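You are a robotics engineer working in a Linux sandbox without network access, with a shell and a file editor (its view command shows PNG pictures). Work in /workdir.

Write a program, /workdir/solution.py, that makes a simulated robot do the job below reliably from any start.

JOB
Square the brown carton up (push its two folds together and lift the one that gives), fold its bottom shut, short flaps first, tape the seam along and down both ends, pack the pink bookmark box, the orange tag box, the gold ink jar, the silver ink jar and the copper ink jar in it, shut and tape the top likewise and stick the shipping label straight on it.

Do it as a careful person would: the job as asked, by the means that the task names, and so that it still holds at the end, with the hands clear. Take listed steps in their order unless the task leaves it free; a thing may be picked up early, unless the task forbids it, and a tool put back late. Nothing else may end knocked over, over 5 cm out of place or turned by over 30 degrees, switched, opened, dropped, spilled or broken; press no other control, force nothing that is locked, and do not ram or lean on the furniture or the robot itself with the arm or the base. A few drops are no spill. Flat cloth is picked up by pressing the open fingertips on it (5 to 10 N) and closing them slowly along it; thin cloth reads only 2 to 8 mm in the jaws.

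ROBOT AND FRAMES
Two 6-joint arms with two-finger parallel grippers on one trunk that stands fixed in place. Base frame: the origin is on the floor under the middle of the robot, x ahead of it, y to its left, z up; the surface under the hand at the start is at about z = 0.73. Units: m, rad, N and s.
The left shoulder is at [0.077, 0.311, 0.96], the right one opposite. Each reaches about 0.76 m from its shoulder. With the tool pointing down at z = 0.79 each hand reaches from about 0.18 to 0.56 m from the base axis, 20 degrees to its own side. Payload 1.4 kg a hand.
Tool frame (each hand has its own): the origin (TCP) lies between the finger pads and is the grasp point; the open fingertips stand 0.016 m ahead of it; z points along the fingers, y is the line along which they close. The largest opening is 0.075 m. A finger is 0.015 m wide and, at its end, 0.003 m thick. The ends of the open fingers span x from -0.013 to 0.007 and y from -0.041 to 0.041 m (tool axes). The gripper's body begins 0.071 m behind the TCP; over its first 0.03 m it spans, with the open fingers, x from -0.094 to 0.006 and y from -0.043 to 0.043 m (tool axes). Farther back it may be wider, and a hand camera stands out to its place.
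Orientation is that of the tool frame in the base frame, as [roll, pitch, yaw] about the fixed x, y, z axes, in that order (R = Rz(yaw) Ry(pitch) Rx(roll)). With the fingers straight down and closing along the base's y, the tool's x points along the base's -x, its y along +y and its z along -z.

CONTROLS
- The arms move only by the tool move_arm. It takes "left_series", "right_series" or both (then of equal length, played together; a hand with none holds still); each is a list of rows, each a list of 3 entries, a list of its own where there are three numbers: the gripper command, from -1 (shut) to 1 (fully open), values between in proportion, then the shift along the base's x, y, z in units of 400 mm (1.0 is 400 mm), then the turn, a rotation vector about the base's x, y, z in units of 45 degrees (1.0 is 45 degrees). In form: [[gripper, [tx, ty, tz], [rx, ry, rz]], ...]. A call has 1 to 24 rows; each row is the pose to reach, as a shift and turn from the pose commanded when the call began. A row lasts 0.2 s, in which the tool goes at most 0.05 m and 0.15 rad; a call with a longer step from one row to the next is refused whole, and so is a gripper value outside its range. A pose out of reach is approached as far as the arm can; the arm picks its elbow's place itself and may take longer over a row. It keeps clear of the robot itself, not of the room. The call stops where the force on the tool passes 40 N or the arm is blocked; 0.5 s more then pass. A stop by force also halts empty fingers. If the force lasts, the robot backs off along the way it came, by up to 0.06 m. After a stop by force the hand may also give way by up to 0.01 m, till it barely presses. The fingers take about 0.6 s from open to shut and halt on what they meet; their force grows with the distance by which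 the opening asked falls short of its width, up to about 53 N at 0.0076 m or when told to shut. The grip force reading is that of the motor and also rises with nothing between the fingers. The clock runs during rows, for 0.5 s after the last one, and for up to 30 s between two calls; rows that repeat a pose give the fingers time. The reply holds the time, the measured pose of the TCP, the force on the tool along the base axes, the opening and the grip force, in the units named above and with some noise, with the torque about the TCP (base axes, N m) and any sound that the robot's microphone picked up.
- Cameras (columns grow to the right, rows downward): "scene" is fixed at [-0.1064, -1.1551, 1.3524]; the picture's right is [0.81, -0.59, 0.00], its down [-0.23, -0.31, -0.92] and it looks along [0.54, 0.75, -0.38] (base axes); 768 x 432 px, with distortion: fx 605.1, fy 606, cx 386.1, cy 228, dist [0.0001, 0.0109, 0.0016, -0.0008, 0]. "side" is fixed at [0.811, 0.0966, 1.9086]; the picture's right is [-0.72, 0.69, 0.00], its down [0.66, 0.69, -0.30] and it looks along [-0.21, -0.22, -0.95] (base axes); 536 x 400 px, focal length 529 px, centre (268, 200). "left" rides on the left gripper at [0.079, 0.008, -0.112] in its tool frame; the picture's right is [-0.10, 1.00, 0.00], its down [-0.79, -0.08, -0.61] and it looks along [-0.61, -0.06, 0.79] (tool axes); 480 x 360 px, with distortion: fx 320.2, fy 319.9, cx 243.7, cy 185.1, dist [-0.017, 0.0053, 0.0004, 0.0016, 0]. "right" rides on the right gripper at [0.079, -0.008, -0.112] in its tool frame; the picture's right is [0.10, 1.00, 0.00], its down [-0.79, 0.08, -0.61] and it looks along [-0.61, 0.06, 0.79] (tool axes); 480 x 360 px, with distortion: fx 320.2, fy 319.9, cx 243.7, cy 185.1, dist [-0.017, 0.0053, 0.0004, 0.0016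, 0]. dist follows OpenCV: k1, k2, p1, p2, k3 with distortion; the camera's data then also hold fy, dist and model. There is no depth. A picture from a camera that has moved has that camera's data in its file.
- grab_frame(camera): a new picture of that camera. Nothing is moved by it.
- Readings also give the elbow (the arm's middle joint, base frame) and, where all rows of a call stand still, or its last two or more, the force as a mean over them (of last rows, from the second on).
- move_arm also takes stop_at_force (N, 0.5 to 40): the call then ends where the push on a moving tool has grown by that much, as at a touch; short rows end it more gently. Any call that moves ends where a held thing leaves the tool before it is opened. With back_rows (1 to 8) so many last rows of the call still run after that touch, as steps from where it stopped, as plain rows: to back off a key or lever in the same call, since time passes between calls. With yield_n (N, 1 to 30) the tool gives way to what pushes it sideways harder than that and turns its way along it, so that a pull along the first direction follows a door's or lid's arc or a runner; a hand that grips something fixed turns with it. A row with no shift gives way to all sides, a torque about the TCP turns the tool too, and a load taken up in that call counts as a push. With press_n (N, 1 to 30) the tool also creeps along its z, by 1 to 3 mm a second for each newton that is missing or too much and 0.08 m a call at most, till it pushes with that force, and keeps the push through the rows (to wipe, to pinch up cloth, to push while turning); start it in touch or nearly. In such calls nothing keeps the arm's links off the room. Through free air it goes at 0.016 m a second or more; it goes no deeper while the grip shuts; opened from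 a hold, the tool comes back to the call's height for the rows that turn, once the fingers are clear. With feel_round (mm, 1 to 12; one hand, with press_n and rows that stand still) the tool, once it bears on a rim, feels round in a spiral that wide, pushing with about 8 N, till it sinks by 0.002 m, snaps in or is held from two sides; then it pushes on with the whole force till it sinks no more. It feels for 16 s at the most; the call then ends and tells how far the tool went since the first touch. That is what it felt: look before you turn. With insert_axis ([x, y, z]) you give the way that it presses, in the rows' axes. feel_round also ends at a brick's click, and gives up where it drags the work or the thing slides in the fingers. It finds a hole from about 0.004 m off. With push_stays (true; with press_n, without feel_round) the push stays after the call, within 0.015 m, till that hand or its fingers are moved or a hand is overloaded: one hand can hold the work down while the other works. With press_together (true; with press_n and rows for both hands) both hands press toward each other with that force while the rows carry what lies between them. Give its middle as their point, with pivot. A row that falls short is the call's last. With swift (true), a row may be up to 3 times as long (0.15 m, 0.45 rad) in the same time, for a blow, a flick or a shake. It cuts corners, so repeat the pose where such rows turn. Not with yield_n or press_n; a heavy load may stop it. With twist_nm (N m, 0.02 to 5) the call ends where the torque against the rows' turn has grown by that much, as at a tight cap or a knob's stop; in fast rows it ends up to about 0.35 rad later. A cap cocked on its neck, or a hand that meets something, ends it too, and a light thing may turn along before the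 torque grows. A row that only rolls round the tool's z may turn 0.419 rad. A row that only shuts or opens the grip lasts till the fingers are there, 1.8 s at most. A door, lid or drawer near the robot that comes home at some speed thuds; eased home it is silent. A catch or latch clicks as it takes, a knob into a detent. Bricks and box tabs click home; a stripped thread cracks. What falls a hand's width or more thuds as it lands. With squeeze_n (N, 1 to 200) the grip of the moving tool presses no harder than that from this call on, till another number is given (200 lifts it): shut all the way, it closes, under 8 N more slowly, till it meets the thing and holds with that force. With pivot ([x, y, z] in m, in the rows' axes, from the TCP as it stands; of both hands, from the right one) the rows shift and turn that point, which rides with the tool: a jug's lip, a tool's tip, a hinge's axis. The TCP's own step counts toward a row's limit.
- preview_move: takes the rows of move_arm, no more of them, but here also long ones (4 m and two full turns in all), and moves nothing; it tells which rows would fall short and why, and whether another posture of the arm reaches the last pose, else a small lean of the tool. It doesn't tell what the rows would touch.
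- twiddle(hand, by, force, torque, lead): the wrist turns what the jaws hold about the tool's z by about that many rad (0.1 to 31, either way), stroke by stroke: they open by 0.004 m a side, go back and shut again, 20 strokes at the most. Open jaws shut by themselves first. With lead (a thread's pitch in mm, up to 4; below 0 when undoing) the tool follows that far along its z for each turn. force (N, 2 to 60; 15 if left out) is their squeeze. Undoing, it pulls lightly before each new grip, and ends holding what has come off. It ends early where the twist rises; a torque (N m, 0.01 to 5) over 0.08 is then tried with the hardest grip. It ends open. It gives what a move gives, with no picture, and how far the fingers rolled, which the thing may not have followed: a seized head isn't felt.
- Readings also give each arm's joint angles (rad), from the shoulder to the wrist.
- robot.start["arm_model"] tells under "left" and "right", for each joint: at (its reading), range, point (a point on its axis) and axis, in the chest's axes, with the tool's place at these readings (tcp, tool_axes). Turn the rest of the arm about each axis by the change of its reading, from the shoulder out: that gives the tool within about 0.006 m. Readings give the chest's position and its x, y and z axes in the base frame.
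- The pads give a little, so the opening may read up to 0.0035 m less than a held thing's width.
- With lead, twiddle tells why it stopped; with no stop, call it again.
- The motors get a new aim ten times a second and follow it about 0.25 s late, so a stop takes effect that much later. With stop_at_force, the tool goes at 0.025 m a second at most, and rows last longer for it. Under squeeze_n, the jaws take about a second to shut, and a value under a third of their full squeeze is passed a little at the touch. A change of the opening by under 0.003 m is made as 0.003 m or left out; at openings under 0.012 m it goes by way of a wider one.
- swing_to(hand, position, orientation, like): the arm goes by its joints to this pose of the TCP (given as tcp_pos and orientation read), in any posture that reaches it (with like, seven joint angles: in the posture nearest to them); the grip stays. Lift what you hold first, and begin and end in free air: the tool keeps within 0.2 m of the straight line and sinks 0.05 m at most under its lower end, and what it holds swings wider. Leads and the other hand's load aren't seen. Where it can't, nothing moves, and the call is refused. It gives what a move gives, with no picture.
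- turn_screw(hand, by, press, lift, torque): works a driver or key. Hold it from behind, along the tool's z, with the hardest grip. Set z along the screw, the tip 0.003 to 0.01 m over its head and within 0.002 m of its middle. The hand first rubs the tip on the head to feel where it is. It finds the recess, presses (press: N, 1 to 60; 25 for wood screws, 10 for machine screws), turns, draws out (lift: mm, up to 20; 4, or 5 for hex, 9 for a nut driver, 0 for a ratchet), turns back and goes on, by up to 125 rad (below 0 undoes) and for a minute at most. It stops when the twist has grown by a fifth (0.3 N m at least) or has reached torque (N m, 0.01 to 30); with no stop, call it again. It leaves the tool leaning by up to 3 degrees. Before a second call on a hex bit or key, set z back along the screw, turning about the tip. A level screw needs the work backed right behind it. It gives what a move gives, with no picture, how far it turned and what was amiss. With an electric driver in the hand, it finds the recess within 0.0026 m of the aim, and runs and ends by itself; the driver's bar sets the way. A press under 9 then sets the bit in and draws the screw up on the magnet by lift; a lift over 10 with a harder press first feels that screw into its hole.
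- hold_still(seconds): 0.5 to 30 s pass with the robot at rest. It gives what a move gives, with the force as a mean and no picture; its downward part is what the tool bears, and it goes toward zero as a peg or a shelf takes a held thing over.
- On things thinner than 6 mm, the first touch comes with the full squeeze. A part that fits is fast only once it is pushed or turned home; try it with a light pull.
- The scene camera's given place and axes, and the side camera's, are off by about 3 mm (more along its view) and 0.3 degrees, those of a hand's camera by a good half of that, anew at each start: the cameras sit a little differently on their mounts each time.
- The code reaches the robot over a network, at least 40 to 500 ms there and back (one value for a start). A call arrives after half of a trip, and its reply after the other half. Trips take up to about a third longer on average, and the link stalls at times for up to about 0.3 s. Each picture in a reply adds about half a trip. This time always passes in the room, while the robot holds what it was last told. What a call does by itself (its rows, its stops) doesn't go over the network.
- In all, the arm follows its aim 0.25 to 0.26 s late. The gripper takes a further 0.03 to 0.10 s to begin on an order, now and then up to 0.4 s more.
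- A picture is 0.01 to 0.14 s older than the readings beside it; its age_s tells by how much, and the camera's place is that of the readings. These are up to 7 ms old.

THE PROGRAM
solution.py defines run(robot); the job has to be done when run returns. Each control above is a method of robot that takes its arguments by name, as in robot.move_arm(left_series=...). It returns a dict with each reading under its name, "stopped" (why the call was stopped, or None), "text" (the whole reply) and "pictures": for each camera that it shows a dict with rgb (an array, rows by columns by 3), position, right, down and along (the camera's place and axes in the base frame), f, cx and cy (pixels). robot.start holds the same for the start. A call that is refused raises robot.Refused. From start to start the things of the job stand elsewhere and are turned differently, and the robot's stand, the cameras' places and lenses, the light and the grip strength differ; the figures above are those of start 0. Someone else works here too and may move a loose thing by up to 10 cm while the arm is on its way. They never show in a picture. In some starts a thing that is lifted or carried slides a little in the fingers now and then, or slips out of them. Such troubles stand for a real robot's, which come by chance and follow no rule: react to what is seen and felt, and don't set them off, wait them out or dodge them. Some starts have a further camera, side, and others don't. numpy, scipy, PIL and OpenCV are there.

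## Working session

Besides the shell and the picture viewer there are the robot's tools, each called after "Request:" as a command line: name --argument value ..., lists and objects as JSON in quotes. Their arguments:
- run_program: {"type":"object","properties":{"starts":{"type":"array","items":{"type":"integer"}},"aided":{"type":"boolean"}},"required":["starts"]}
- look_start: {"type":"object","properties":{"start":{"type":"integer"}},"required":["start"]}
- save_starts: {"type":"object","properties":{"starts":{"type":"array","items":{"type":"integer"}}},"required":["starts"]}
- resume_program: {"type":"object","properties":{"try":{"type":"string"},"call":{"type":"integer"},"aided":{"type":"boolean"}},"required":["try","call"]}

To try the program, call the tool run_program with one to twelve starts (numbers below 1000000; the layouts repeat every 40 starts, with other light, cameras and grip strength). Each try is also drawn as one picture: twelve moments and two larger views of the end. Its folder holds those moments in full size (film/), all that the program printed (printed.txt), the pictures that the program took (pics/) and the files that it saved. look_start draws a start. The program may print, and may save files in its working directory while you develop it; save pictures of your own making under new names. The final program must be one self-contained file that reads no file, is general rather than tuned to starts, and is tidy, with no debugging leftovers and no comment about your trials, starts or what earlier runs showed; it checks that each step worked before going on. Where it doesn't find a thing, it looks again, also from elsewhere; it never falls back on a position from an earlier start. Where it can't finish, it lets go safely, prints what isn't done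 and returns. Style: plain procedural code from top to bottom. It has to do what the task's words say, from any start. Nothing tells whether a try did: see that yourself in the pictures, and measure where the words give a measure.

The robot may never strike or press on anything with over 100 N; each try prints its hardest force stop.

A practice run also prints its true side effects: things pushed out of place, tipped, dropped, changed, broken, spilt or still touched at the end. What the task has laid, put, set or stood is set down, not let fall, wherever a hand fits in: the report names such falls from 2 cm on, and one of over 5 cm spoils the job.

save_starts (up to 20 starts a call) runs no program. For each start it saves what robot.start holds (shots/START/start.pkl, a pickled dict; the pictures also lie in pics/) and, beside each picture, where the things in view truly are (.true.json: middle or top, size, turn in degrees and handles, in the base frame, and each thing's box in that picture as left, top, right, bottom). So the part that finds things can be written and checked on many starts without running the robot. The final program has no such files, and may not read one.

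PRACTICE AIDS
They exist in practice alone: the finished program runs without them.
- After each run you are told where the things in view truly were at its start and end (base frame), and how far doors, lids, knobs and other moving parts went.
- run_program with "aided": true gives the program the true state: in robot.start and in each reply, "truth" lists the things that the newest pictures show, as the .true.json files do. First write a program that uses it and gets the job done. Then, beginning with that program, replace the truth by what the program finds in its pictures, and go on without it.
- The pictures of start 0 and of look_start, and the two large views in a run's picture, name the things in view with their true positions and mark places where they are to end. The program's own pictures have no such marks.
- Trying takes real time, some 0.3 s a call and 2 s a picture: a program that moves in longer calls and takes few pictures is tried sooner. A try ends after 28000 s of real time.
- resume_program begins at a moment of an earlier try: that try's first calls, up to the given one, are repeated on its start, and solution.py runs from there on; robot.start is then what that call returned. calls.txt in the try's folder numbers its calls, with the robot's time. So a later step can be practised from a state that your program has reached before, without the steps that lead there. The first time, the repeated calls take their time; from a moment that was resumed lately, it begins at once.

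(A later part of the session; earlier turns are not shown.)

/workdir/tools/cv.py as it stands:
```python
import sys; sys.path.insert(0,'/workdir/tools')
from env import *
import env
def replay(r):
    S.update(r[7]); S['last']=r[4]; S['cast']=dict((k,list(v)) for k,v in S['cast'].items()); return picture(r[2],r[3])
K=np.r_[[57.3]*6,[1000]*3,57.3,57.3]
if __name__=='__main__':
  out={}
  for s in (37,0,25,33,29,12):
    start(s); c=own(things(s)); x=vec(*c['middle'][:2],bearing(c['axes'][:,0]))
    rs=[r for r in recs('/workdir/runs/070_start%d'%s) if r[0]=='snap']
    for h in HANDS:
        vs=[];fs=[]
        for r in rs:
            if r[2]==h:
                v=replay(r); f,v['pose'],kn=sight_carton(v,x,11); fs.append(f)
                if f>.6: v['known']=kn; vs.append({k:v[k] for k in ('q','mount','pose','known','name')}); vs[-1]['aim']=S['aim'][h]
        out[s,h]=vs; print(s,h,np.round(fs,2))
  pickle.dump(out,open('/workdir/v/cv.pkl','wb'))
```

```bash
cd /workdir && cat src/square.py src/turn.py src/main.py
```

```text
# ---------------------------------------------------------------- squaring the carton up

FACE = vec(0.007, 0, 0.016)


def slid(c, x, share=1.0):
    """The carton a share of the way to a place and turn."""
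    return moved(c, rot(EZ, share * wrap(x[2] - bearing(c['axes'][:, 0]))), by=share * vec(*(x[:2] - c['middle'][:2]), 0))


def near_tray(*points):
    """What speaks against fingertips at these points of the table, as they may catch the tray's rim."""
    return (max(0.022 - gaps(np.array(points), S['things']['tray']).min(), 0) / 0.004) ** 2


def span():
    return np.linalg.norm(tip('left') - tip('right'))


def clasp_way(hand, states, side, offset, height, force):
    """The poses in which a hand's fingertips press on one side of the carton through its states, and their cost.
    The side, and the offset along it, are given in the carton's own axes. On the table, a sloping fingertip would ride up on the card."""
    stages, boxes, extra = [], obstacles('carton'), 0
    for s in states:
        at, into, R = (s['middle'] + s['axes'] @ (side + offset)) * vec(1, 1, 0) + height * EZ, -unit(s['axes'] @ side), tool_axes()
        overhang = (hand_shape(hand, 0)[:4, :3] @ (into @ R).T).max(0) - (TIP_CORNERS @ (into @ R).T).max(0)
        R = R[(overhang < 0.003) & (R[:, 2, 2] < -0.72)]
        p = np.c_[touching(at, R, into)[0][:, :2], touching(at, R, -EZ)[0][:, 2]]
        ahead, up = TIP_CORNERS @ (into @ R).T, TIP_CORNERS @ R[:, 2].T
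        slope = np.where(ahead > ahead.max(0) - 0.001, up, np.inf).min(0) - up.min(0)
        stages.append(dict(poses=(p, R), opening=0, boxes=boxes[1:], soft=plates(s), force=force * into / 2, off=0.02 * (EZ - into),
                           extra=(height == TABLE) * ((slope / 0.003) ** 2 + (np.maximum(R[..., 2] @ into - 0.35, 0) / 0.3) ** 2)))
        extra = max(extra, 3 * near_tray(at, at - 0.008 * into))
    way, cost = plan(hand, stages)
    return way, cost + extra


def level_push(hand, at, force):
    """A level force with so much of a downward one that a fingertip that meets nothing swings no higher."""
    q = joints(hand, *at)
    rest, pushed, raised = [p + R @ TIP for p, R in (forward(hand, q + strain(hand, q, f, TIP)) for f in (0 * EZ, force, EZ))]
    return force - (0.5 + max((pushed - rest)[2] / (raised - rest)[2], 0)) * EZ


def slide(x, clasps, height, force):
    """Clasps the carton between the two hands' fingertips and slides it toward a place and turn as far as the arms allow.
    The clasps to choose from are (extra cost, side, offset along it)."""
    c, best = S['carton'], (60, None)
    for share, extra in ((1, 0), (0.65, 6), (0.35, 14)):
        states = [slid(c, x, t) for t in np.linspace(0, share, 4)]
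        for more, side, offset in clasps:
            side = side * np.sign((c['axes'] @ side)[1])
            (left, cost), (right, cost2) = [clasp_way(hand, states, way, offset, height, force) for hand, way in zip(HANDS, (side, -side))]
            best = min(best, (cost + cost2 + extra + more, dict(left=left, right=right), states, side, offset), key=lambda b: b[0])
        if best[0] < extra + 7:
            break
    must(best[1], 'the hands cannot clasp the carton')
    _, ways, states, side, offset = best
    log('slide', 'cost %.1f' % best[0], c['middle'], round(bearing(c['axes'][:, 0])), '->', states[-1]['middle'], round(bearing(states[-1]['axes'][:, 0])), x, side, offset)

    def at(i, gap, rise, inward=0):
        outs = {hand: states[i]['axes'] @ unit(way) for hand, way in zip(HANDS, (side, -side))}
        return {h: [shifted(ways[h][i], gap * out + rise * EZ) + (level_push(h, ways[h][i], -inward * out) if inward and height == TABLE else -inward * out,)]
                for h, out in outs.items()}

    for hand, way in at(0, 0.02, 0.03).items():
        S['grip'][hand] = -1
        travel(hand, way[0][:2])
    must(see_carton() < 0.015, 'the carton was moved')
    S['maybe'] = states[1:]
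    move(**at(0, 0.014, 0.008), step=0.015)
    settle(*HANDS, tries=1)
    move(**at(0, 0.013, 0), step=0.003)
    settle(*HANDS, tries=1)
    move(**at(0, -0.008, -0.001), step=0.004, rest=0)
    for i in range(len(states)):
        move(**at(i, -0.008, -0.001, force), step=0.012, turn=0.08, rest=3 if i == 3 else 0)
        log('   span %.0f' % (1000 * (span() - 2 * np.linalg.norm(side))))
        if span() < 2 * np.linalg.norm(side) - 0.022:
            break
    move(**at(i, 0.006, 0.003), rest=0)
    move(**at(i, 0.02, 0.03), step=0.012)
    note_carton(states[i])


def stop_pose(foot, u, twist, height, lean=28):
    """The left fingers as a stop at the carton's left fold. At this lean their upper edge is as high as the fold's crease."""
    return touching(foot + height * EZ, rot(EZ, twist) @ rot(cross(u, EZ), -lean) @ frame(-EZ, cross(EZ, u)), -EZ)


def lifter_pose(foot, u, opened, lean, tilt, twist=0):
    """The flat of the right fingers leaning over the fold that gives."""
    a = np.radians(opened)
    fold = foot - LONG * u + WIDE * (np.sin(a) * EZ - np.cos(a) * u) - min(opened / 15, 1) * (0.002 * EZ + 0.003 * u)
    return tip_at(fold + 0.001 * EZ, rot(cross(u, EZ), -lean) @ frame(-EZ, rot(EZ, twist) @ u) @ rot(EX, tilt), FACE)


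def diagonal_push(u, opened, force, down):
    a = np.radians(opened)
    slope = min(np.tan(0.6 * a), WIDE * np.sin(a) / (LONG + WIDE * np.cos(a))) if opened < 90 else 0.7
    return -force * u - down * EZ, force * (u - slope * EZ)


def reopened(c, opened):
    """The lying carton opened to another angle, the wall on the table staying where it is."""
    s = dict(c, opened=float(opened))
    return moved(s, by=folds(c)[0] - folds(s)[0])


def fold_foot(c):
    return folds(c)[1] * vec(1, 1, 0) + TABLE * EZ + 0.001 * c['axes'][:, 0]


def squaring_ways(c):
    """How hard it is for the soft arms to push the carton's folds together where it lies, and the best leans of the two hands for it."""
    foot, u, boxes = fold_foot(c), c['axes'][:, 0], obstacles('carton')[1:]

    def strained(hand, at, force):
        return (max(lead(hand, at, force * (c['opened'] < 30)) - 0.11, 0) / 0.01) ** 2

    stop, cost = easiest('left', [(abs(twist) / 30 + strained('left', stop_pose(foot, u, twist, 0), -22 * u - 10 * EZ),
                                   [(*stop_pose(foot + 0.012 * u, u, twist, h), twist) for h in (0, 0.04)]) for twist in range(-20, 51, 10)], boxes, 0)
    lifter, cost2 = easiest('right', [(abs(tilt) / 40 + twist / 20 + strained('right', lifter_pose(foot, u, 10, 12, tilt, twist), 25 * u),
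                                       [(*lifter_pose(foot, u, a, 14, tilt, twist), tilt, twist) for a in (c['opened'], 75)]) for tilt in range(-30, 31, 10) for twist in (0, 15, 30)], boxes, 0)
    return cost + cost2 + near_tray(foot + 0.02 * u), stop[0][2], lifter[0][2:]


def squaring_place():
    """The place and turn at which the flat carton is squared most easily, with its cost."""
    c, side = S['carton'], corners(S['things']['tray'])[:, 1].min()
    outline = np.array([[a, 0, b] for a in np.linspace(-1, 1, 9) for b in np.linspace(-1, 1, 5)]) * vec((LONG + WIDE) / 2, 0, TALL / 2 + FLAP)
    places = []
    for x in [vec(ahead, side - aside, yaw) for ahead in max(S['edge'] + 0.065, 0.36) + np.arange(0, 0.05, 0.02) for aside in (0.21, 0.24, 0.27) for yaw in range(60, 86, 5)]:
        s = slid(c, x)
        clear = gaps(s['middle'] + outline @ s['axes'].T, obstacles('carton')[1:]).min()
        if clear > 0.008:
            places.append((squaring_ways(s)[0] + (max(0.025 - clear, 0) / 0.01) ** 2, x))
    return min(places, key=lambda place: place[0]) if places else (np.inf, None)


def bring_to_square():
    """Slides the flat carton to where it is squared more easily, as long as that gains something."""
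    (least, x), before = squaring_place(), np.inf
    for _ in range(5):
        cost = squaring_ways(S['carton'])[0]
        log('squaring here %.1f there %.1f' % (cost, least), x)
        if cost < max(least + 1.5, 4) or before - 1 < cost < 15:
            return
        slide(x, [(abs(offset) * 15, (LONG + WIDE) / 2 * EX, offset * EZ) for offset in (0, -0.03, 0.03)] + [(3, (TALL / 2 + FLAP) * EZ, 0)], TABLE, 3.5)
        see_carton(free='right')
        before = cost


def lift_fold(twist, spin):
    """The left fingers stop one fold; the right ones push the other toward it and lift it to 75 degrees. Gives the place of the stop."""
    c = S['carton']
    u, first = c['axes'][:, 0], c['opened'] if c['opened'] > 8 else 0
    foot = fold_foot(c) + 0.012 * u

    def lifter(opened, lean, by):
        return shifted(lifter_pose(foot, u, opened, lean, *spin), by)

    S['grip'] = {hand: -1 for hand in HANDS}
    travel('left', stop_pose(foot + 0.006 * u, u, twist, 0.04))
    travel('right', lifter(first, 12, 0.04 * EZ - 0.032 * u))
    must(see_carton() < 0.008, 'the carton was moved')
    move(left=[stop_pose(foot + 0.002 * u, u, twist, 0.008)], right=[lifter(first, 12, 0.009 * EZ - 0.026 * u)], step=0.015)
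    settle(*HANDS, tries=2)
    move(left=[stop_pose(foot, u, twist, -0.002) + (-3 * EZ,)], right=[lifter(first, 12, 0.001 * EZ - 0.026 * u)], step=0.003)
    push(left=-8 * EZ)
    go('right', lifter(first, 12, 0.001 * EZ), step=0.003)
    push(left=-4 * u - 8 * EZ, right=7 * u)
    S['maybe'] = [reopened(c, a) for a in (15, 30, 45, 60)]
    ahead = u * ((tip('right') - within(goal('right'), (FACE, np.eye(3)))[0]) @ u)
    if not first:
        go('right', lifter(0, 12, ahead + 0.02 * EZ), step=0.005)
        log('hard', S['hard'])
        must(push(left=(4 - S['hard']) * u - 10 * EZ, right=S['hard'] * u), 'the hands cannot push the folds together')
        # The fold gives most easily when the fingers lie flat on its edge, so they are rocked through that lean.
        go('right', *[lifter(0, lean, ahead + 0.02 * EZ) for lean in (1, 12)], turn=0.02)
    flat = span()
    for opened, force in ((15, 24), (20, 20), (25, 17), (30, 14), (40, 10), (50, 7), (60, 5), (75, 4)):
        left, right = diagonal_push(u, opened, force, 3 + force / 4)
        if opened > first:
            must(move(left=[stop_pose(foot, u, twist, -0.002) + (0.85 * left,)], right=[lifter(opened, 14, ahead) + (right,)], step=0.01, rest=0), 'the carton does not give')
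        if opened == 40 and not first and span() > flat:
            go('right', lifter(20, 14, ahead) + (8 * u,), lifter(0, 12, ahead + 0.004 * EZ), step=0.01)
            push(left=-4 * EZ, right=0 * u)
            S['hard'] += 2
            raise Trouble('the fold does not give')
    note_carton(moved(reopened(c, 75), by=0.012 * u))
    must(see_carton() < 0.04, 'the fold did not lift')
    return foot


def overbend(foot, u, twist, spin):
    """Leads the half open carton to where the arms can press it well past square, so that it stays square when it springs back."""
    u2 = heading(120)
    foot2 = bench()[0] + vec(0, -0.04, TABLE) + LONG / 2 * u2
    late = easiest('right', [(abs(t) / 80, [(*lifter_pose(foot2, u2, a, lean, t), t) for a, lean in ((75, 5), (100, 14), (135, 25))]) for t in range(-50, 51, 10)],
                   obstacles('carton')[1:], 0)[0][0][2]

    def lean_on(t, opened, force, off=0):
        at, way = foot + (foot2 - foot) * t, heading(bearing(u) + t * wrap(bearing(u2) - bearing(u)))
        left, right = diagonal_push(way, opened, force, 0)
        lifter = lifter_pose(at, way, opened, np.interp(opened, [80, 100, 135], [14 - 9 * t, 14, 25]), spin[0] + (late - spin[0]) * t, spin[1] * (1 - t))
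        stop = stop_pose(at, way, twist * (1 - t), np.interp(opened, [75, 90], [0.012, 0.02]), np.interp(opened, [75, 90], [28, 62]))
        move(left=[stop + (left,)], right=[shifted(lifter, off * EZ) + (right,)], step=0.01, rest=0)

    for t, opened in ((0, 75), (0.1, 75), (0.4, 75), (0.7, 75), (1, 75), (1, 90), (1, 105), (1, 120), (1, 135)):
        lean_on(t, opened, 4)
    stay(*HANDS, rows=10)
    for opened, off in ((120, 0), (105, 0.002), (95, 0.008), (90, 0.018)):
        lean_on(1, opened, 0, off)
    move(left=[shifted(goal('left'), 0.04 * u2 + 0.03 * EZ)], right=[shifted(goal('right'), 0.01 * EZ - 0.04 * u2)])
    c = reopened(S['carton'], 86)
    note_carton(moved(c, rot(EZ, bearing(u2) - bearing(c['axes'][:, 0])), fold_foot(c), foot2 - fold_foot(c)))
    S['maybe'] = [reopened(S['carton'], a) for a in (30, 45, 60)]


def square_up():
    view_carton()
    if S['carton']['opened'] < 8:
        bring_to_square()
    if S['carton']['opened'] < 76:
        u, (cost, twist, spin) = S['carton']['axes'][:, 0], squaring_ways(S['carton'])
        log('square', twist, spin, 'cost %.1f' % cost)
        S['point']['right'] = FACE
        overbend(lift_fold(twist, spin), u, twist, spin)
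        S['point']['right'] = TIP
        view_carton()
    must(S['carton']['opened'] >= 76, 'the carton does not stay square')


# ---------------------------------------------------------------- turning the carton over

def lay_down():
    """Clasps the standing carton between the two hands' fingertips and lifts it, so that it swings onto its far wall."""
    c, (place, yaw) = S['carton'], bench()
    place, yaw, along = place - 0.03 * EY, yaw - 9, seam(c, 0)[1]
    spot = c['axes'].T @ (0.042 * cross(along, EZ) - 0.022 * EZ)
    turn = wrap(yaw - bearing(along), 180)
    start, end = c['middle'] + c['axes'] @ spot, place + rot(EZ, turn) @ rot(along, -90) @ c['axes'] @ spot
    states = []
    for tipped, share, lift in ((0, 0, 0), (25, 0, 0), (50, 0, 0.006), (105, 0.5, 0.03), (105, 1, 0.03), (90, 1, 0)):
        s = on_table(moved(c, rot(EZ, turn * share) @ rot(along, -tipped)))
        states.append((moved(s, by=(start + (end - start) * share - s['middle'] - s['axes'] @ spot) * vec(1, 1, 0) + lift * EZ), rot(EZ, turn * share) @ along))
    ways, sides = {}, {'left': 1, 'right': -1}
    for hand, side in sides.items():
        S['grip'][hand] = -1
        stages = [touches(s['middle'] + s['axes'] @ spot - side * (LONG / 2 + CARD) * line, side * line, boxes=obstacles('carton'), soft=plates(s), force=6 * line)
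                  for s, line in states]
        for i in (0, -1):
            stages[i]['off'] = -0.03 * side * states[i][1]
        ways[hand], cost = plan(hand, stages)
        log('clasp', hand, 'cost %.1f' % cost)
        must(ways[hand], 'the %s hand cannot clasp the carton' % hand)

    def at(i, gap=0.0, force=0):
        return {h: [shifted(ways[h][i], -gap * side * states[i][1]) + (force * side * states[i][1],)] for h, side in sides.items()}

    for hand, way in at(0, 0.025).items():
        travel(hand, way[0][:2])
    settle(*HANDS, tries=1)
    must(see_carton() < 0.012, 'the carton was moved')
    S['maybe'] = [states[i][0] for i in (0, 3, 5)]
    move(**at(0, 0.002), step=0.01, rest=0)
    for i in range(len(states)):
        move(**at(i, 0, 9), step=0.01, turn=0.08, rest=8 if i == 2 else 1)
    move(**at(-1))
    move(**at(-1, 0.03), step=0.015)
    note_carton(states[-1][0])


def swinging(c, axis, angle, place, yaw):
    """States of a carton that is lifted, tipped about a level axis, turned by yaw and set down at a place."""
    def state(share, lift):
        s = on_table(moved(c, rot(EZ, yaw * share ** 1.5) @ rot(axis, angle * min(1, 1.15 * share))))
        return moved(s, by=(place - c['middle']) * vec(1, 1, 0) * share + lift * EZ)

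    count = int(max(abs(angle), abs(yaw)) / 20) + 2
    return [c] + [state(i / count, 0.018) for i in range(count + 1)] + [state(1, 0)]


def flap_holds(hand, states, flaps):
    """The easiest way to take the carton through its states by one of these flaps: cost and tool poses, the first and last off the flap."""
    best, c, boxes = (np.inf, None), states[0], obstacles('carton')
    for k in flaps:
        at, reach, normal = flap_frame(c, k)
        spots = [at + reach * (FLAP - 0.018) + hinge(c, k)[1] * side for side in (-0.025, 0, 0.025)]
        p, R = [np.concatenate(part) for part in zip(*[pinches(spot, normal, 0)['poses'] for spot in spots])]
        off = p + 0.05 * reach - 0.02 * R[..., 2]
        cost = sum(pose_costs(hand, at, R, boxes + plates(c), None, 0.035) for at in (p, off)) + 100 * (R[..., 2] @ reach > -0.3)
        p, off, R, cost = p[cost < 20], off[cost < 20], R[cost < 20], cost[cost < 20]
        way = [(s['middle'] + (at - c['middle']) @ c['axes'] @ s['axes'].T, s['axes'] @ c['axes'].T @ R)
               for s, at in [(c, off)] + [(s, p) for s in states] + [(states[-1], off)]]
        if len(cost):
            cost = cost + np.max([pose_costs(hand, p, R, boxes) for p, R in way], 0)
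            i = cost.argmin()
            best = min(best, (cost[i], [(p[i], R[i]) for p, R in way]), key=lambda b: b[0])
    return best


def take_round(choices, flaps):
    """Takes the carton by a flap through the easiest of several (extra cost, list of states)."""
    (cost, way), extra, states = min(((flap_holds('right', states, flaps), extra, states) for extra, states in choices), key=lambda b: b[0][0] + b[1])
    log('round', 'cost %.1f' % cost, [i for i, s in enumerate(choices) if s[1] is states])
    must(cost < 60, 'no flap of the carton is within reach')
    open_to('right', 0.035)
    travel('right', way[0])
    settle('right', tries=1)
    go('right', way[1], step=0.008)
    must(grip('right', 0, rows=4, squeeze_n=15) > 0.001, 'the fingers missed the flap')
    S['maybe'] = states[::3]
    must(go('right', *way[2:-2], step=0.02, turn=0.1) and width('right') > 0.001, 'the carton slipped from the fingers')
    go('right', shifted(way[-2], -0.003 * EZ), step=0.006)
    grip('right', 0.035, squeeze_n=200)
    go('right', way[-1], step=0.02)
    note_carton(states[-1])


def stand(end, leeway=1.0):
    """Brings the carton to stand at its working place with this end up."""
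    (place, yaw), flaps = bench(), range(4 * end, 4 * end + 4)
    for k in range(7):
        view_carton()
        c = S['carton']
        out, turn = hinge(c, 4 * end)[3], wrap(yaw - bearing(c['axes'][:, 0]), 180)
        if out[2] < -0.5:
            lay_down()
        elif out[2] < 0.5 and c['opened'] < 76:
            square_up()
        elif out[2] < 0.5:
            choices = [(0, swinging(c, cross(out, EZ), 90, place, spin)) for spin in range(-150, -80, 10)]
            take_round(choices + [(12 + 8 * k, swinging(c, EX, 0, place - 0.03 * EY, wrap(yaw - 100 - bearing(out))))], flaps)
        elif max(abs(turn) / 5, np.linalg.norm((c['middle'] - place)[:2]) / 0.015) < leeway + 0.15 * max(k - 2, 0):
            return
        elif S['packed'] or c['flaps'][flaps].max() > 25:
            slide(vec(*place[:2], bearing(c['axes'][:, 0]) + turn), [(0, (LONG / 2 + CARD) * EX, 0), (3, (WIDE / 2 + CARD) * EY, 0)], c['middle'][2] + 0.015, 6.5)
        else:
            take_round([(0, swinging(c, EX, 0, place, turn))], flaps)
    raise Trouble('the carton does not come to stand where it should')


# ---------------------------------------------------------------- the job

def let_go():
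    """Puts back what the hands hold, frees them from the carton and parks them."""
    for hand in HANDS[::-1]:
        S['point'][hand] = TIP
        name, at = S['taken'].get(hand, (None, None))
        if name is None or width(hand) < 0.01:
            let_off(hand)
            name = None
            grip(hand, min(width(hand) + 0.015, 0.075) if width(hand) > 0.001 else 0, squeeze_n=200)
        try:
            if 'carton' in S and np.linalg.norm((tip(hand) - S['carton']['middle'])[:2]) < 0.2:
                if not name:
                    withdraw(hand, 0.015 * EZ - 0.05 * goal(hand)[1][:, 2])
                withdraw(hand, max(corners(plates(S['carton']))[:, 2].max() + 0.03 - tip(hand)[2], 0.01) * EZ)
            else:
                withdraw(hand, 0.03 * EZ)
        except Trouble:
            push(**{hand: 0 * EZ})
        if name:
            travel(hand, shifted(at, 0.04 * EZ))
            go(hand, at, step=0.008)
            grip(hand, min(width(hand) + 0.02, 0.075))
            let_off(hand)
            go(hand, shifted(at, 0.05 * EZ))
            note(name, S['at'][name])
    for hand in HANDS:
        park(hand)


def put_gun_back():
    if 'gun' not in S['things']:
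        seek('gun', [picture(name) for name in S['fixed']])
    shift_gun(S['home'])
    for hand in HANDS:
        park(hand)


STEPS = ([('finding the things', survey, ()), ('squaring the carton up', square_up, ()), ('standing it on its top', stand, (0,)),
          ('shutting and taping the bottom', seal, (0,)), ('turning the carton over', stand, (1,))]
         + [('packing the ' + TITLES[name], pack, (name,)) for name in SIZES]
         + [('shutting and taping the top', seal, (1,)), ('taking the label', take_label, ()), ('laying the label on', lay_label, ()),
            ('rubbing the label on', rub_label, ()), ('putting the tape gun back', put_gun_back, ())])


def attempt(what, step, arguments):
    """Tries a step up to four times, letting go after each failure. Tells whether it was done."""
    for _ in range(TRIES):
        try:
            log('STEP', what, S.get('n'), S['last'].get('t'))
            step(*arguments)
            mark(what)
            return True
        except (Trouble, S['robot'].Refused) as trouble:
            print('While %s: %s.' % (what, trouble))
            log('TROUBLE', S.get('n'), trouble)
        for _ in range(3):
            try:
                let_go()
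                break
            except (Trouble, S['robot'].Refused) as trouble:
                print('While letting go: %s.' % trouble)
        if S['taken']:
            break
    return False


def work(steps):
    for i, step in enumerate(steps):
        if not attempt(*step):
            print('Not done: %s.' % '; '.join(what for what, _, _ in steps[i:]))
            return
    print('The carton is packed, taped and labelled.')
```

```bash
cd /workdir && cat src/gun.py; cat tools/fv.py
```

```text
# ---------------------------------------------------------------- the tape gun

ROLLER, ROLLER_RADIUS = vec(0.104, -0.051, 0), 0.012
GUN_BALLS = np.array([[0, 0, 0, 0.056], [0.104, -0.051, 0.013, 0.014], [0.104, -0.051, -0.013, 0.014], [0.08, -0.035, 0, 0.024]]
                     + [[x, -0.025, 0, 0.018] for x in (-0.125, -0.15, -0.175)])


def lying_gun(x):
    """The gun's frame: the roll's middle, x along the handle to the nose, z along the roll's axis."""
    return placed(x, TABLE + 0.029)


def gun_hold(side, slant, spot=-0.08):
    """The tool's pose on the handle, in the gun's frame; its camera is toward the nose where side is 1."""
    R = rot(EY, -slant) @ frame(-EZ, side * EX)
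    return tip_at(vec(spot, -0.025, -0.016), R)


def gun_at(roller, toward, lean):
    """The gun in use: its handle leans from upright by lean, toward the wall where the tape begins."""
    G = rot(cross(toward, EZ), lean) @ np.stack([-EZ, toward, cross(toward, EZ)], 1)
    return roller - G @ ROLLER, G


def beyond(outer, inner):
    """The frame in which inner is the pose that outer is in the base frame."""
    R = outer[1] @ inner[1].T
    return outer[0] - R @ inner[0], R


def grasp_gun(hold):
    """Takes the gun by its handle and lifts it a little."""
    for k in range(4):
        must(k < 3, 'the tape gun keeps moving')
        open_to('right', 0.05)
        travel('right', shifted(within(lying_gun(S['at']['gun']), hold), 0.055 * EZ))
        settle('right', tries=1)
        if recheck('gun', 'right'):
            break
    start = within(lying_gun(S['at']['gun']), hold)
    go('right', shifted(start, 0.015 * EZ), step=0.02)
    go('right', start, step=0.005)
    settle('right', tries=1)
    must(0.015 < grip('right', 0, rows=5, squeeze_n=200) < 0.028, 'the fingers missed the tape gun')
    S['hold'], S['taken']['right'] = beyond((np.zeros(3), np.eye(3)), hold), ('gun', start)
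    S['held']['right'] = np.c_[S['hold'][0] + GUN_BALLS[:, :3] @ S['hold'][1].T, GUN_BALLS[:, 3]]
    S['load']['right'] = np.r_[S['hold'][0] + S['hold'][1] @ vec(-0.01, -0.015, 0), 4.5]
    S['things'].pop('gun')
    must(go('right', shifted(start, 0.04 * EZ), step=0.015), 'the tape gun slipped from the fingers')


def drop_gun(x):
    """Lays the gun down at a place and turn."""
    end = beyond(lying_gun(x), S['hold'])
    travel('right', shifted(end, 0.04 * EZ))
    go('right', shifted(end, 0.012 * EZ), step=0.02)
    S['load']['right'] = np.zeros(4)
    go('right', end, step=0.004)
    grip('right', 0.05)
    let_off('right')
    go('right', shifted(end, 0.055 * EZ))
    note('gun', x)


def shift_gun(x):
    """Brings the gun to a place and turn, unless it lies about there."""
    for _ in range(3):
        if np.linalg.norm((S['at']['gun'] - x)[:2]) < 0.02 and abs(wrap(S['at']['gun'][2] - x[2])) < 8:
            return
        holds = [(abs(slant - 22) / 30, gun_hold(side, slant)) for side in (-1, 1) for slant in (0, 12, 22, 32)]
        way, cost = easiest('right', [(extra, [shifted(within(lying_gun(at), hold), rise * EZ) + (hold,) for at in (S['at']['gun'], x) for rise in (0.005, 0.055)])
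                                      for extra, hold in holds], obstacles('gun')[1:], 0.05)
        log('shift gun', 'cost %.1f' % cost, way[0][2][1][:, 0].round(2))
        grasp_gun(way[0][2])
        drop_gun(x)
        recheck('gun', 'right')
    raise Trouble('the tape gun does not come to lie where it should')


def gun_rest():
    """Where the gun lies between its uses, so that it can be taken the right way round for taping."""
    return vec(max(0.45, S['edge'] + 0.08), min(-0.56, bench()[0][1] - 0.31), 45)


def roller_to(place, lean, force, **kw):
    along = seam(S['carton'], 0)[1]
    if not go('right', beyond(gun_at(place, along, lean), S['hold']) + (force,), **kw):
        raise Trouble('the tape gun was stopped')
    return tip('right') - place


def roll_face(start, ahead, into, stations):
    """Rolls along a face of the carton through stations of distance, lean and force. Gives the start anew, on the face as it was felt."""
    for gone, lean, force in stations:
        sunk = roller_to(start + gone * ahead, lean, force * into, step=0.012) @ into
        log('     off %.0f' % (1000 * gone), (1000 * (tip('right') - start - gone * ahead) @ shaft(S['carton'])[0]).round(0))
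        must(sunk < 0.025, 'the tape gun has left the carton')
        start = start + np.sign(sunk) * np.clip(abs(sunk) - 0.003, 0, 0.008) * into
    return start


def round_edge(edge, ahead, into, lean, force, fall, clear):
    """Creeps on till the roller sinks round an edge by fall, or is clear of it, and gives the start on the next face.
    Close to the edge it presses only with this force, since the soft arm leaps round it and a long leap tears the tape."""
    for gone in np.arange(-0.018, 0.036, 0.0045):
        close = (tip('right') - edge) @ ahead > -0.015
        sunk = roller_to(edge + gone * ahead, lean, (force if close else 4.5) * into, step=0.012) @ into
        past = (tip('right') - edge) @ ahead
        log('     edge %.0f past %.0f sunk %.0f' % (1000 * gone, 1000 * past, 1000 * sunk), close)
        if sunk > fall or past > clear:
            return edge + past * ahead + ROLLER_RADIUS * into
    raise Trouble('the tape gun did not come round the carton\'s edge')


def tape(end):
    """One stroke: up the far wall, along the seam and down the near wall, where the tape is torn off."""
    grasp_gun(gun_hold(1, 22))
    middle, along = seam(S['carton'], end)
    S['point']['right'] = S['hold'][0] + S['hold'][1] @ ROLLER
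    across = cross(EZ, along)
    start = middle + (LONG / 2 + CARD + ROLLER_RADIUS) * along + 0.004 * across - 0.055 * EZ
    travel('right', beyond(gun_at(start + 0.045 * along + 0.06 * EZ, along, 0), S['hold']))
    roller_to(start + 0.03 * along - 0.006 * EZ, -10, 0 * EZ, step=0.02)
    settle('right', tries=1)
    roller_to(start + 0.01 * along - 0.004 * EZ, -10, 0 * EZ, step=0.008, rest=0)
    start = roll_face(start, EZ, -along, [(0.004, -10, 5), (0.019, -10, 5)])
    S['heard'] = ''
    start = roll_face(start, EZ, -along, [(0.031, -10, 5)])
    start = round_edge(start + 0.055 * EZ, EZ, -along, -9, 2.2, 0.015, 0.015)
    start = roll_face(start + 0.003 * across, -along, -EZ, [(0.007, -3, 5), (0.016, 0, 8), (0.035, 8, 8), (0.07, 10, 8), (0.113, 12, 8)])
    lift_off('left', 0.03 * EZ - 0.01 * along)
    stroke = [beyond(gun_at(middle - s * along + z * EZ, along, lean), S['hold']) for s, z, lean in ((0, 0.012, 12), (0.06, 0.012, 32), (0.12, 0.012, 50), (0.13, -0.06, 54))]
    bear('left', [middle + s * along + 0.058 * across for s in (-0.045, -0.03, -0.015)], 16, [joints('right', *pose) for pose in stroke])
    mark('steady')
    start = roll_face(start, -along, -EZ, [(0.143, 23, 8), (0.173, 35, 8), (0.198, 45, 7)])
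    start = round_edge(start - (LONG + 0.005) * along, -along, -EZ, 47, 4, 0.007, 1)
    torn = 'snap' in S['heard']
    for depth, lean in ((0.009, 50), (0.015, 53), (0.025, 54), (0.037, 54), (0.05, 54)):
        miss = roller_to(start - depth * EZ, lean, 5 * along, step=0.012)
        log('     near', depth, (1000 * miss @ shaft(S['carton'])[0]).round(0), 'F', (S['last']['right_wrist_force'] @ shaft(S['carton'])[0]).round(0))
    start = start - depth * EZ
    roller_to(start - 0.004 * along, 54, 0 * EZ, rest=0)
    roller_to(start - 0.05 * along + 0.015 * EZ, 54, 0 * EZ, step=0.008)
    go('right', shifted(goal('right'), 0.09 * EZ))
    lift_off('left')
    S['point']['right'] = TIP
    log('heard', S['heard'].replace('None', ''))
    park('left')
    drop_gun(gun_rest())
    must(not torn, 'the tape tore')


def tape_shows(view, at, along, across):
    """Whether a strip as wide as the tape stands out by its hue near a place on the carton; None where the view does not show that place."""
    points = at + np.arange(-24, 25)[:, None] * 0.002 * across + vec(-0.004, 0, 0.004)[:, None, None] * along
    hue = np.where(in_sight(view, points[1], []), sample(view['hues'], pixels(view, points)[0]).mean(0) @ vec(1.3, 0.7), np.nan)
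    rises = np.array([[np.mean(hue[m + side * np.arange(5, 10)] - hue[m + side * np.arange(14, 19)]) for side in (-1, 1)] for m in range(18, 31)])
    return max(rises.min(1).max(), (-rises).min(1).max()) > 0.09 if np.isfinite(rises).all() else None


def check_tape(end):
    """Looks at the seam and at both ends of the carton, each with the nearer hand."""
    (middle, along), views = seam(S['carton'], end), [picture('scene')]
    across = cross(EZ, along)
    for hand, out in (('right', along), ('left', -along)):
        S['grip'][hand] = -1
        aim_camera(hand, middle + LONG / 2 * out - 0.02 * EZ, -out - 0.8 * EZ, 0.27)
        views.append(picture(hand))
        park(hand)
        wall = [tape_shows(views[-1], middle + (LONG / 2 + CARD) * out - depth * EZ, EZ, across) for depth in (0.018, 0.032)]
        log('  tape wall', hand, wall)
        must(False not in wall, 'the tape does not run down both ends')
    top = [tape_shows(view, middle + s * along, along, across) for view in views for s in np.linspace(-0.09, 0.09, 7)]
    log('  tape top', top)
    must(top.count(True) >= top.count(False), 'the tape does not cover the seam')


def seal(end):
    """Folds the end that is up shut and tapes it."""
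    flaps = range(4 * end, 4 * end + 4)
    if S['carton']['flaps'][flaps].max() < 25:
        shift_gun(gun_rest())
    else:
        view_carton(flaps)
    stand(end, 1.2)
    fold_flaps(end)
    mark('shut')
    tape(end)
    view_carton()
    check_tape(end)
from cv import *
run=sys.argv[1]; ims=[]
for r in recs('/workdir/runs/'+run):
    if r[0]=='snap' and r[1] in map(int,sys.argv[2:]):
        v=replay(r); S['last']=dict(r[4]); t=truth_carton(truth())
        x=vec(*t['middle'][:2],bearing(t['axes'][:,0])); print(r[1],r[2],x)
        y,f=refine(flat_parts,x,vec(.02,.02,5),[v],known('carton'),slops([v]),(.015,.008,.004,.003))[:2]; print(y,f)
        im=draw(v,flat_parts(y),known('carton'),scale=2); uv=pixels(v,t['middle'][None])[0][0]*2
        ims.append(cv2.getRectSubPix(im,(640,480),tuple(uv.tolist())) if r[2]=="scene" else im)
mosaic(ims,2,640)
```

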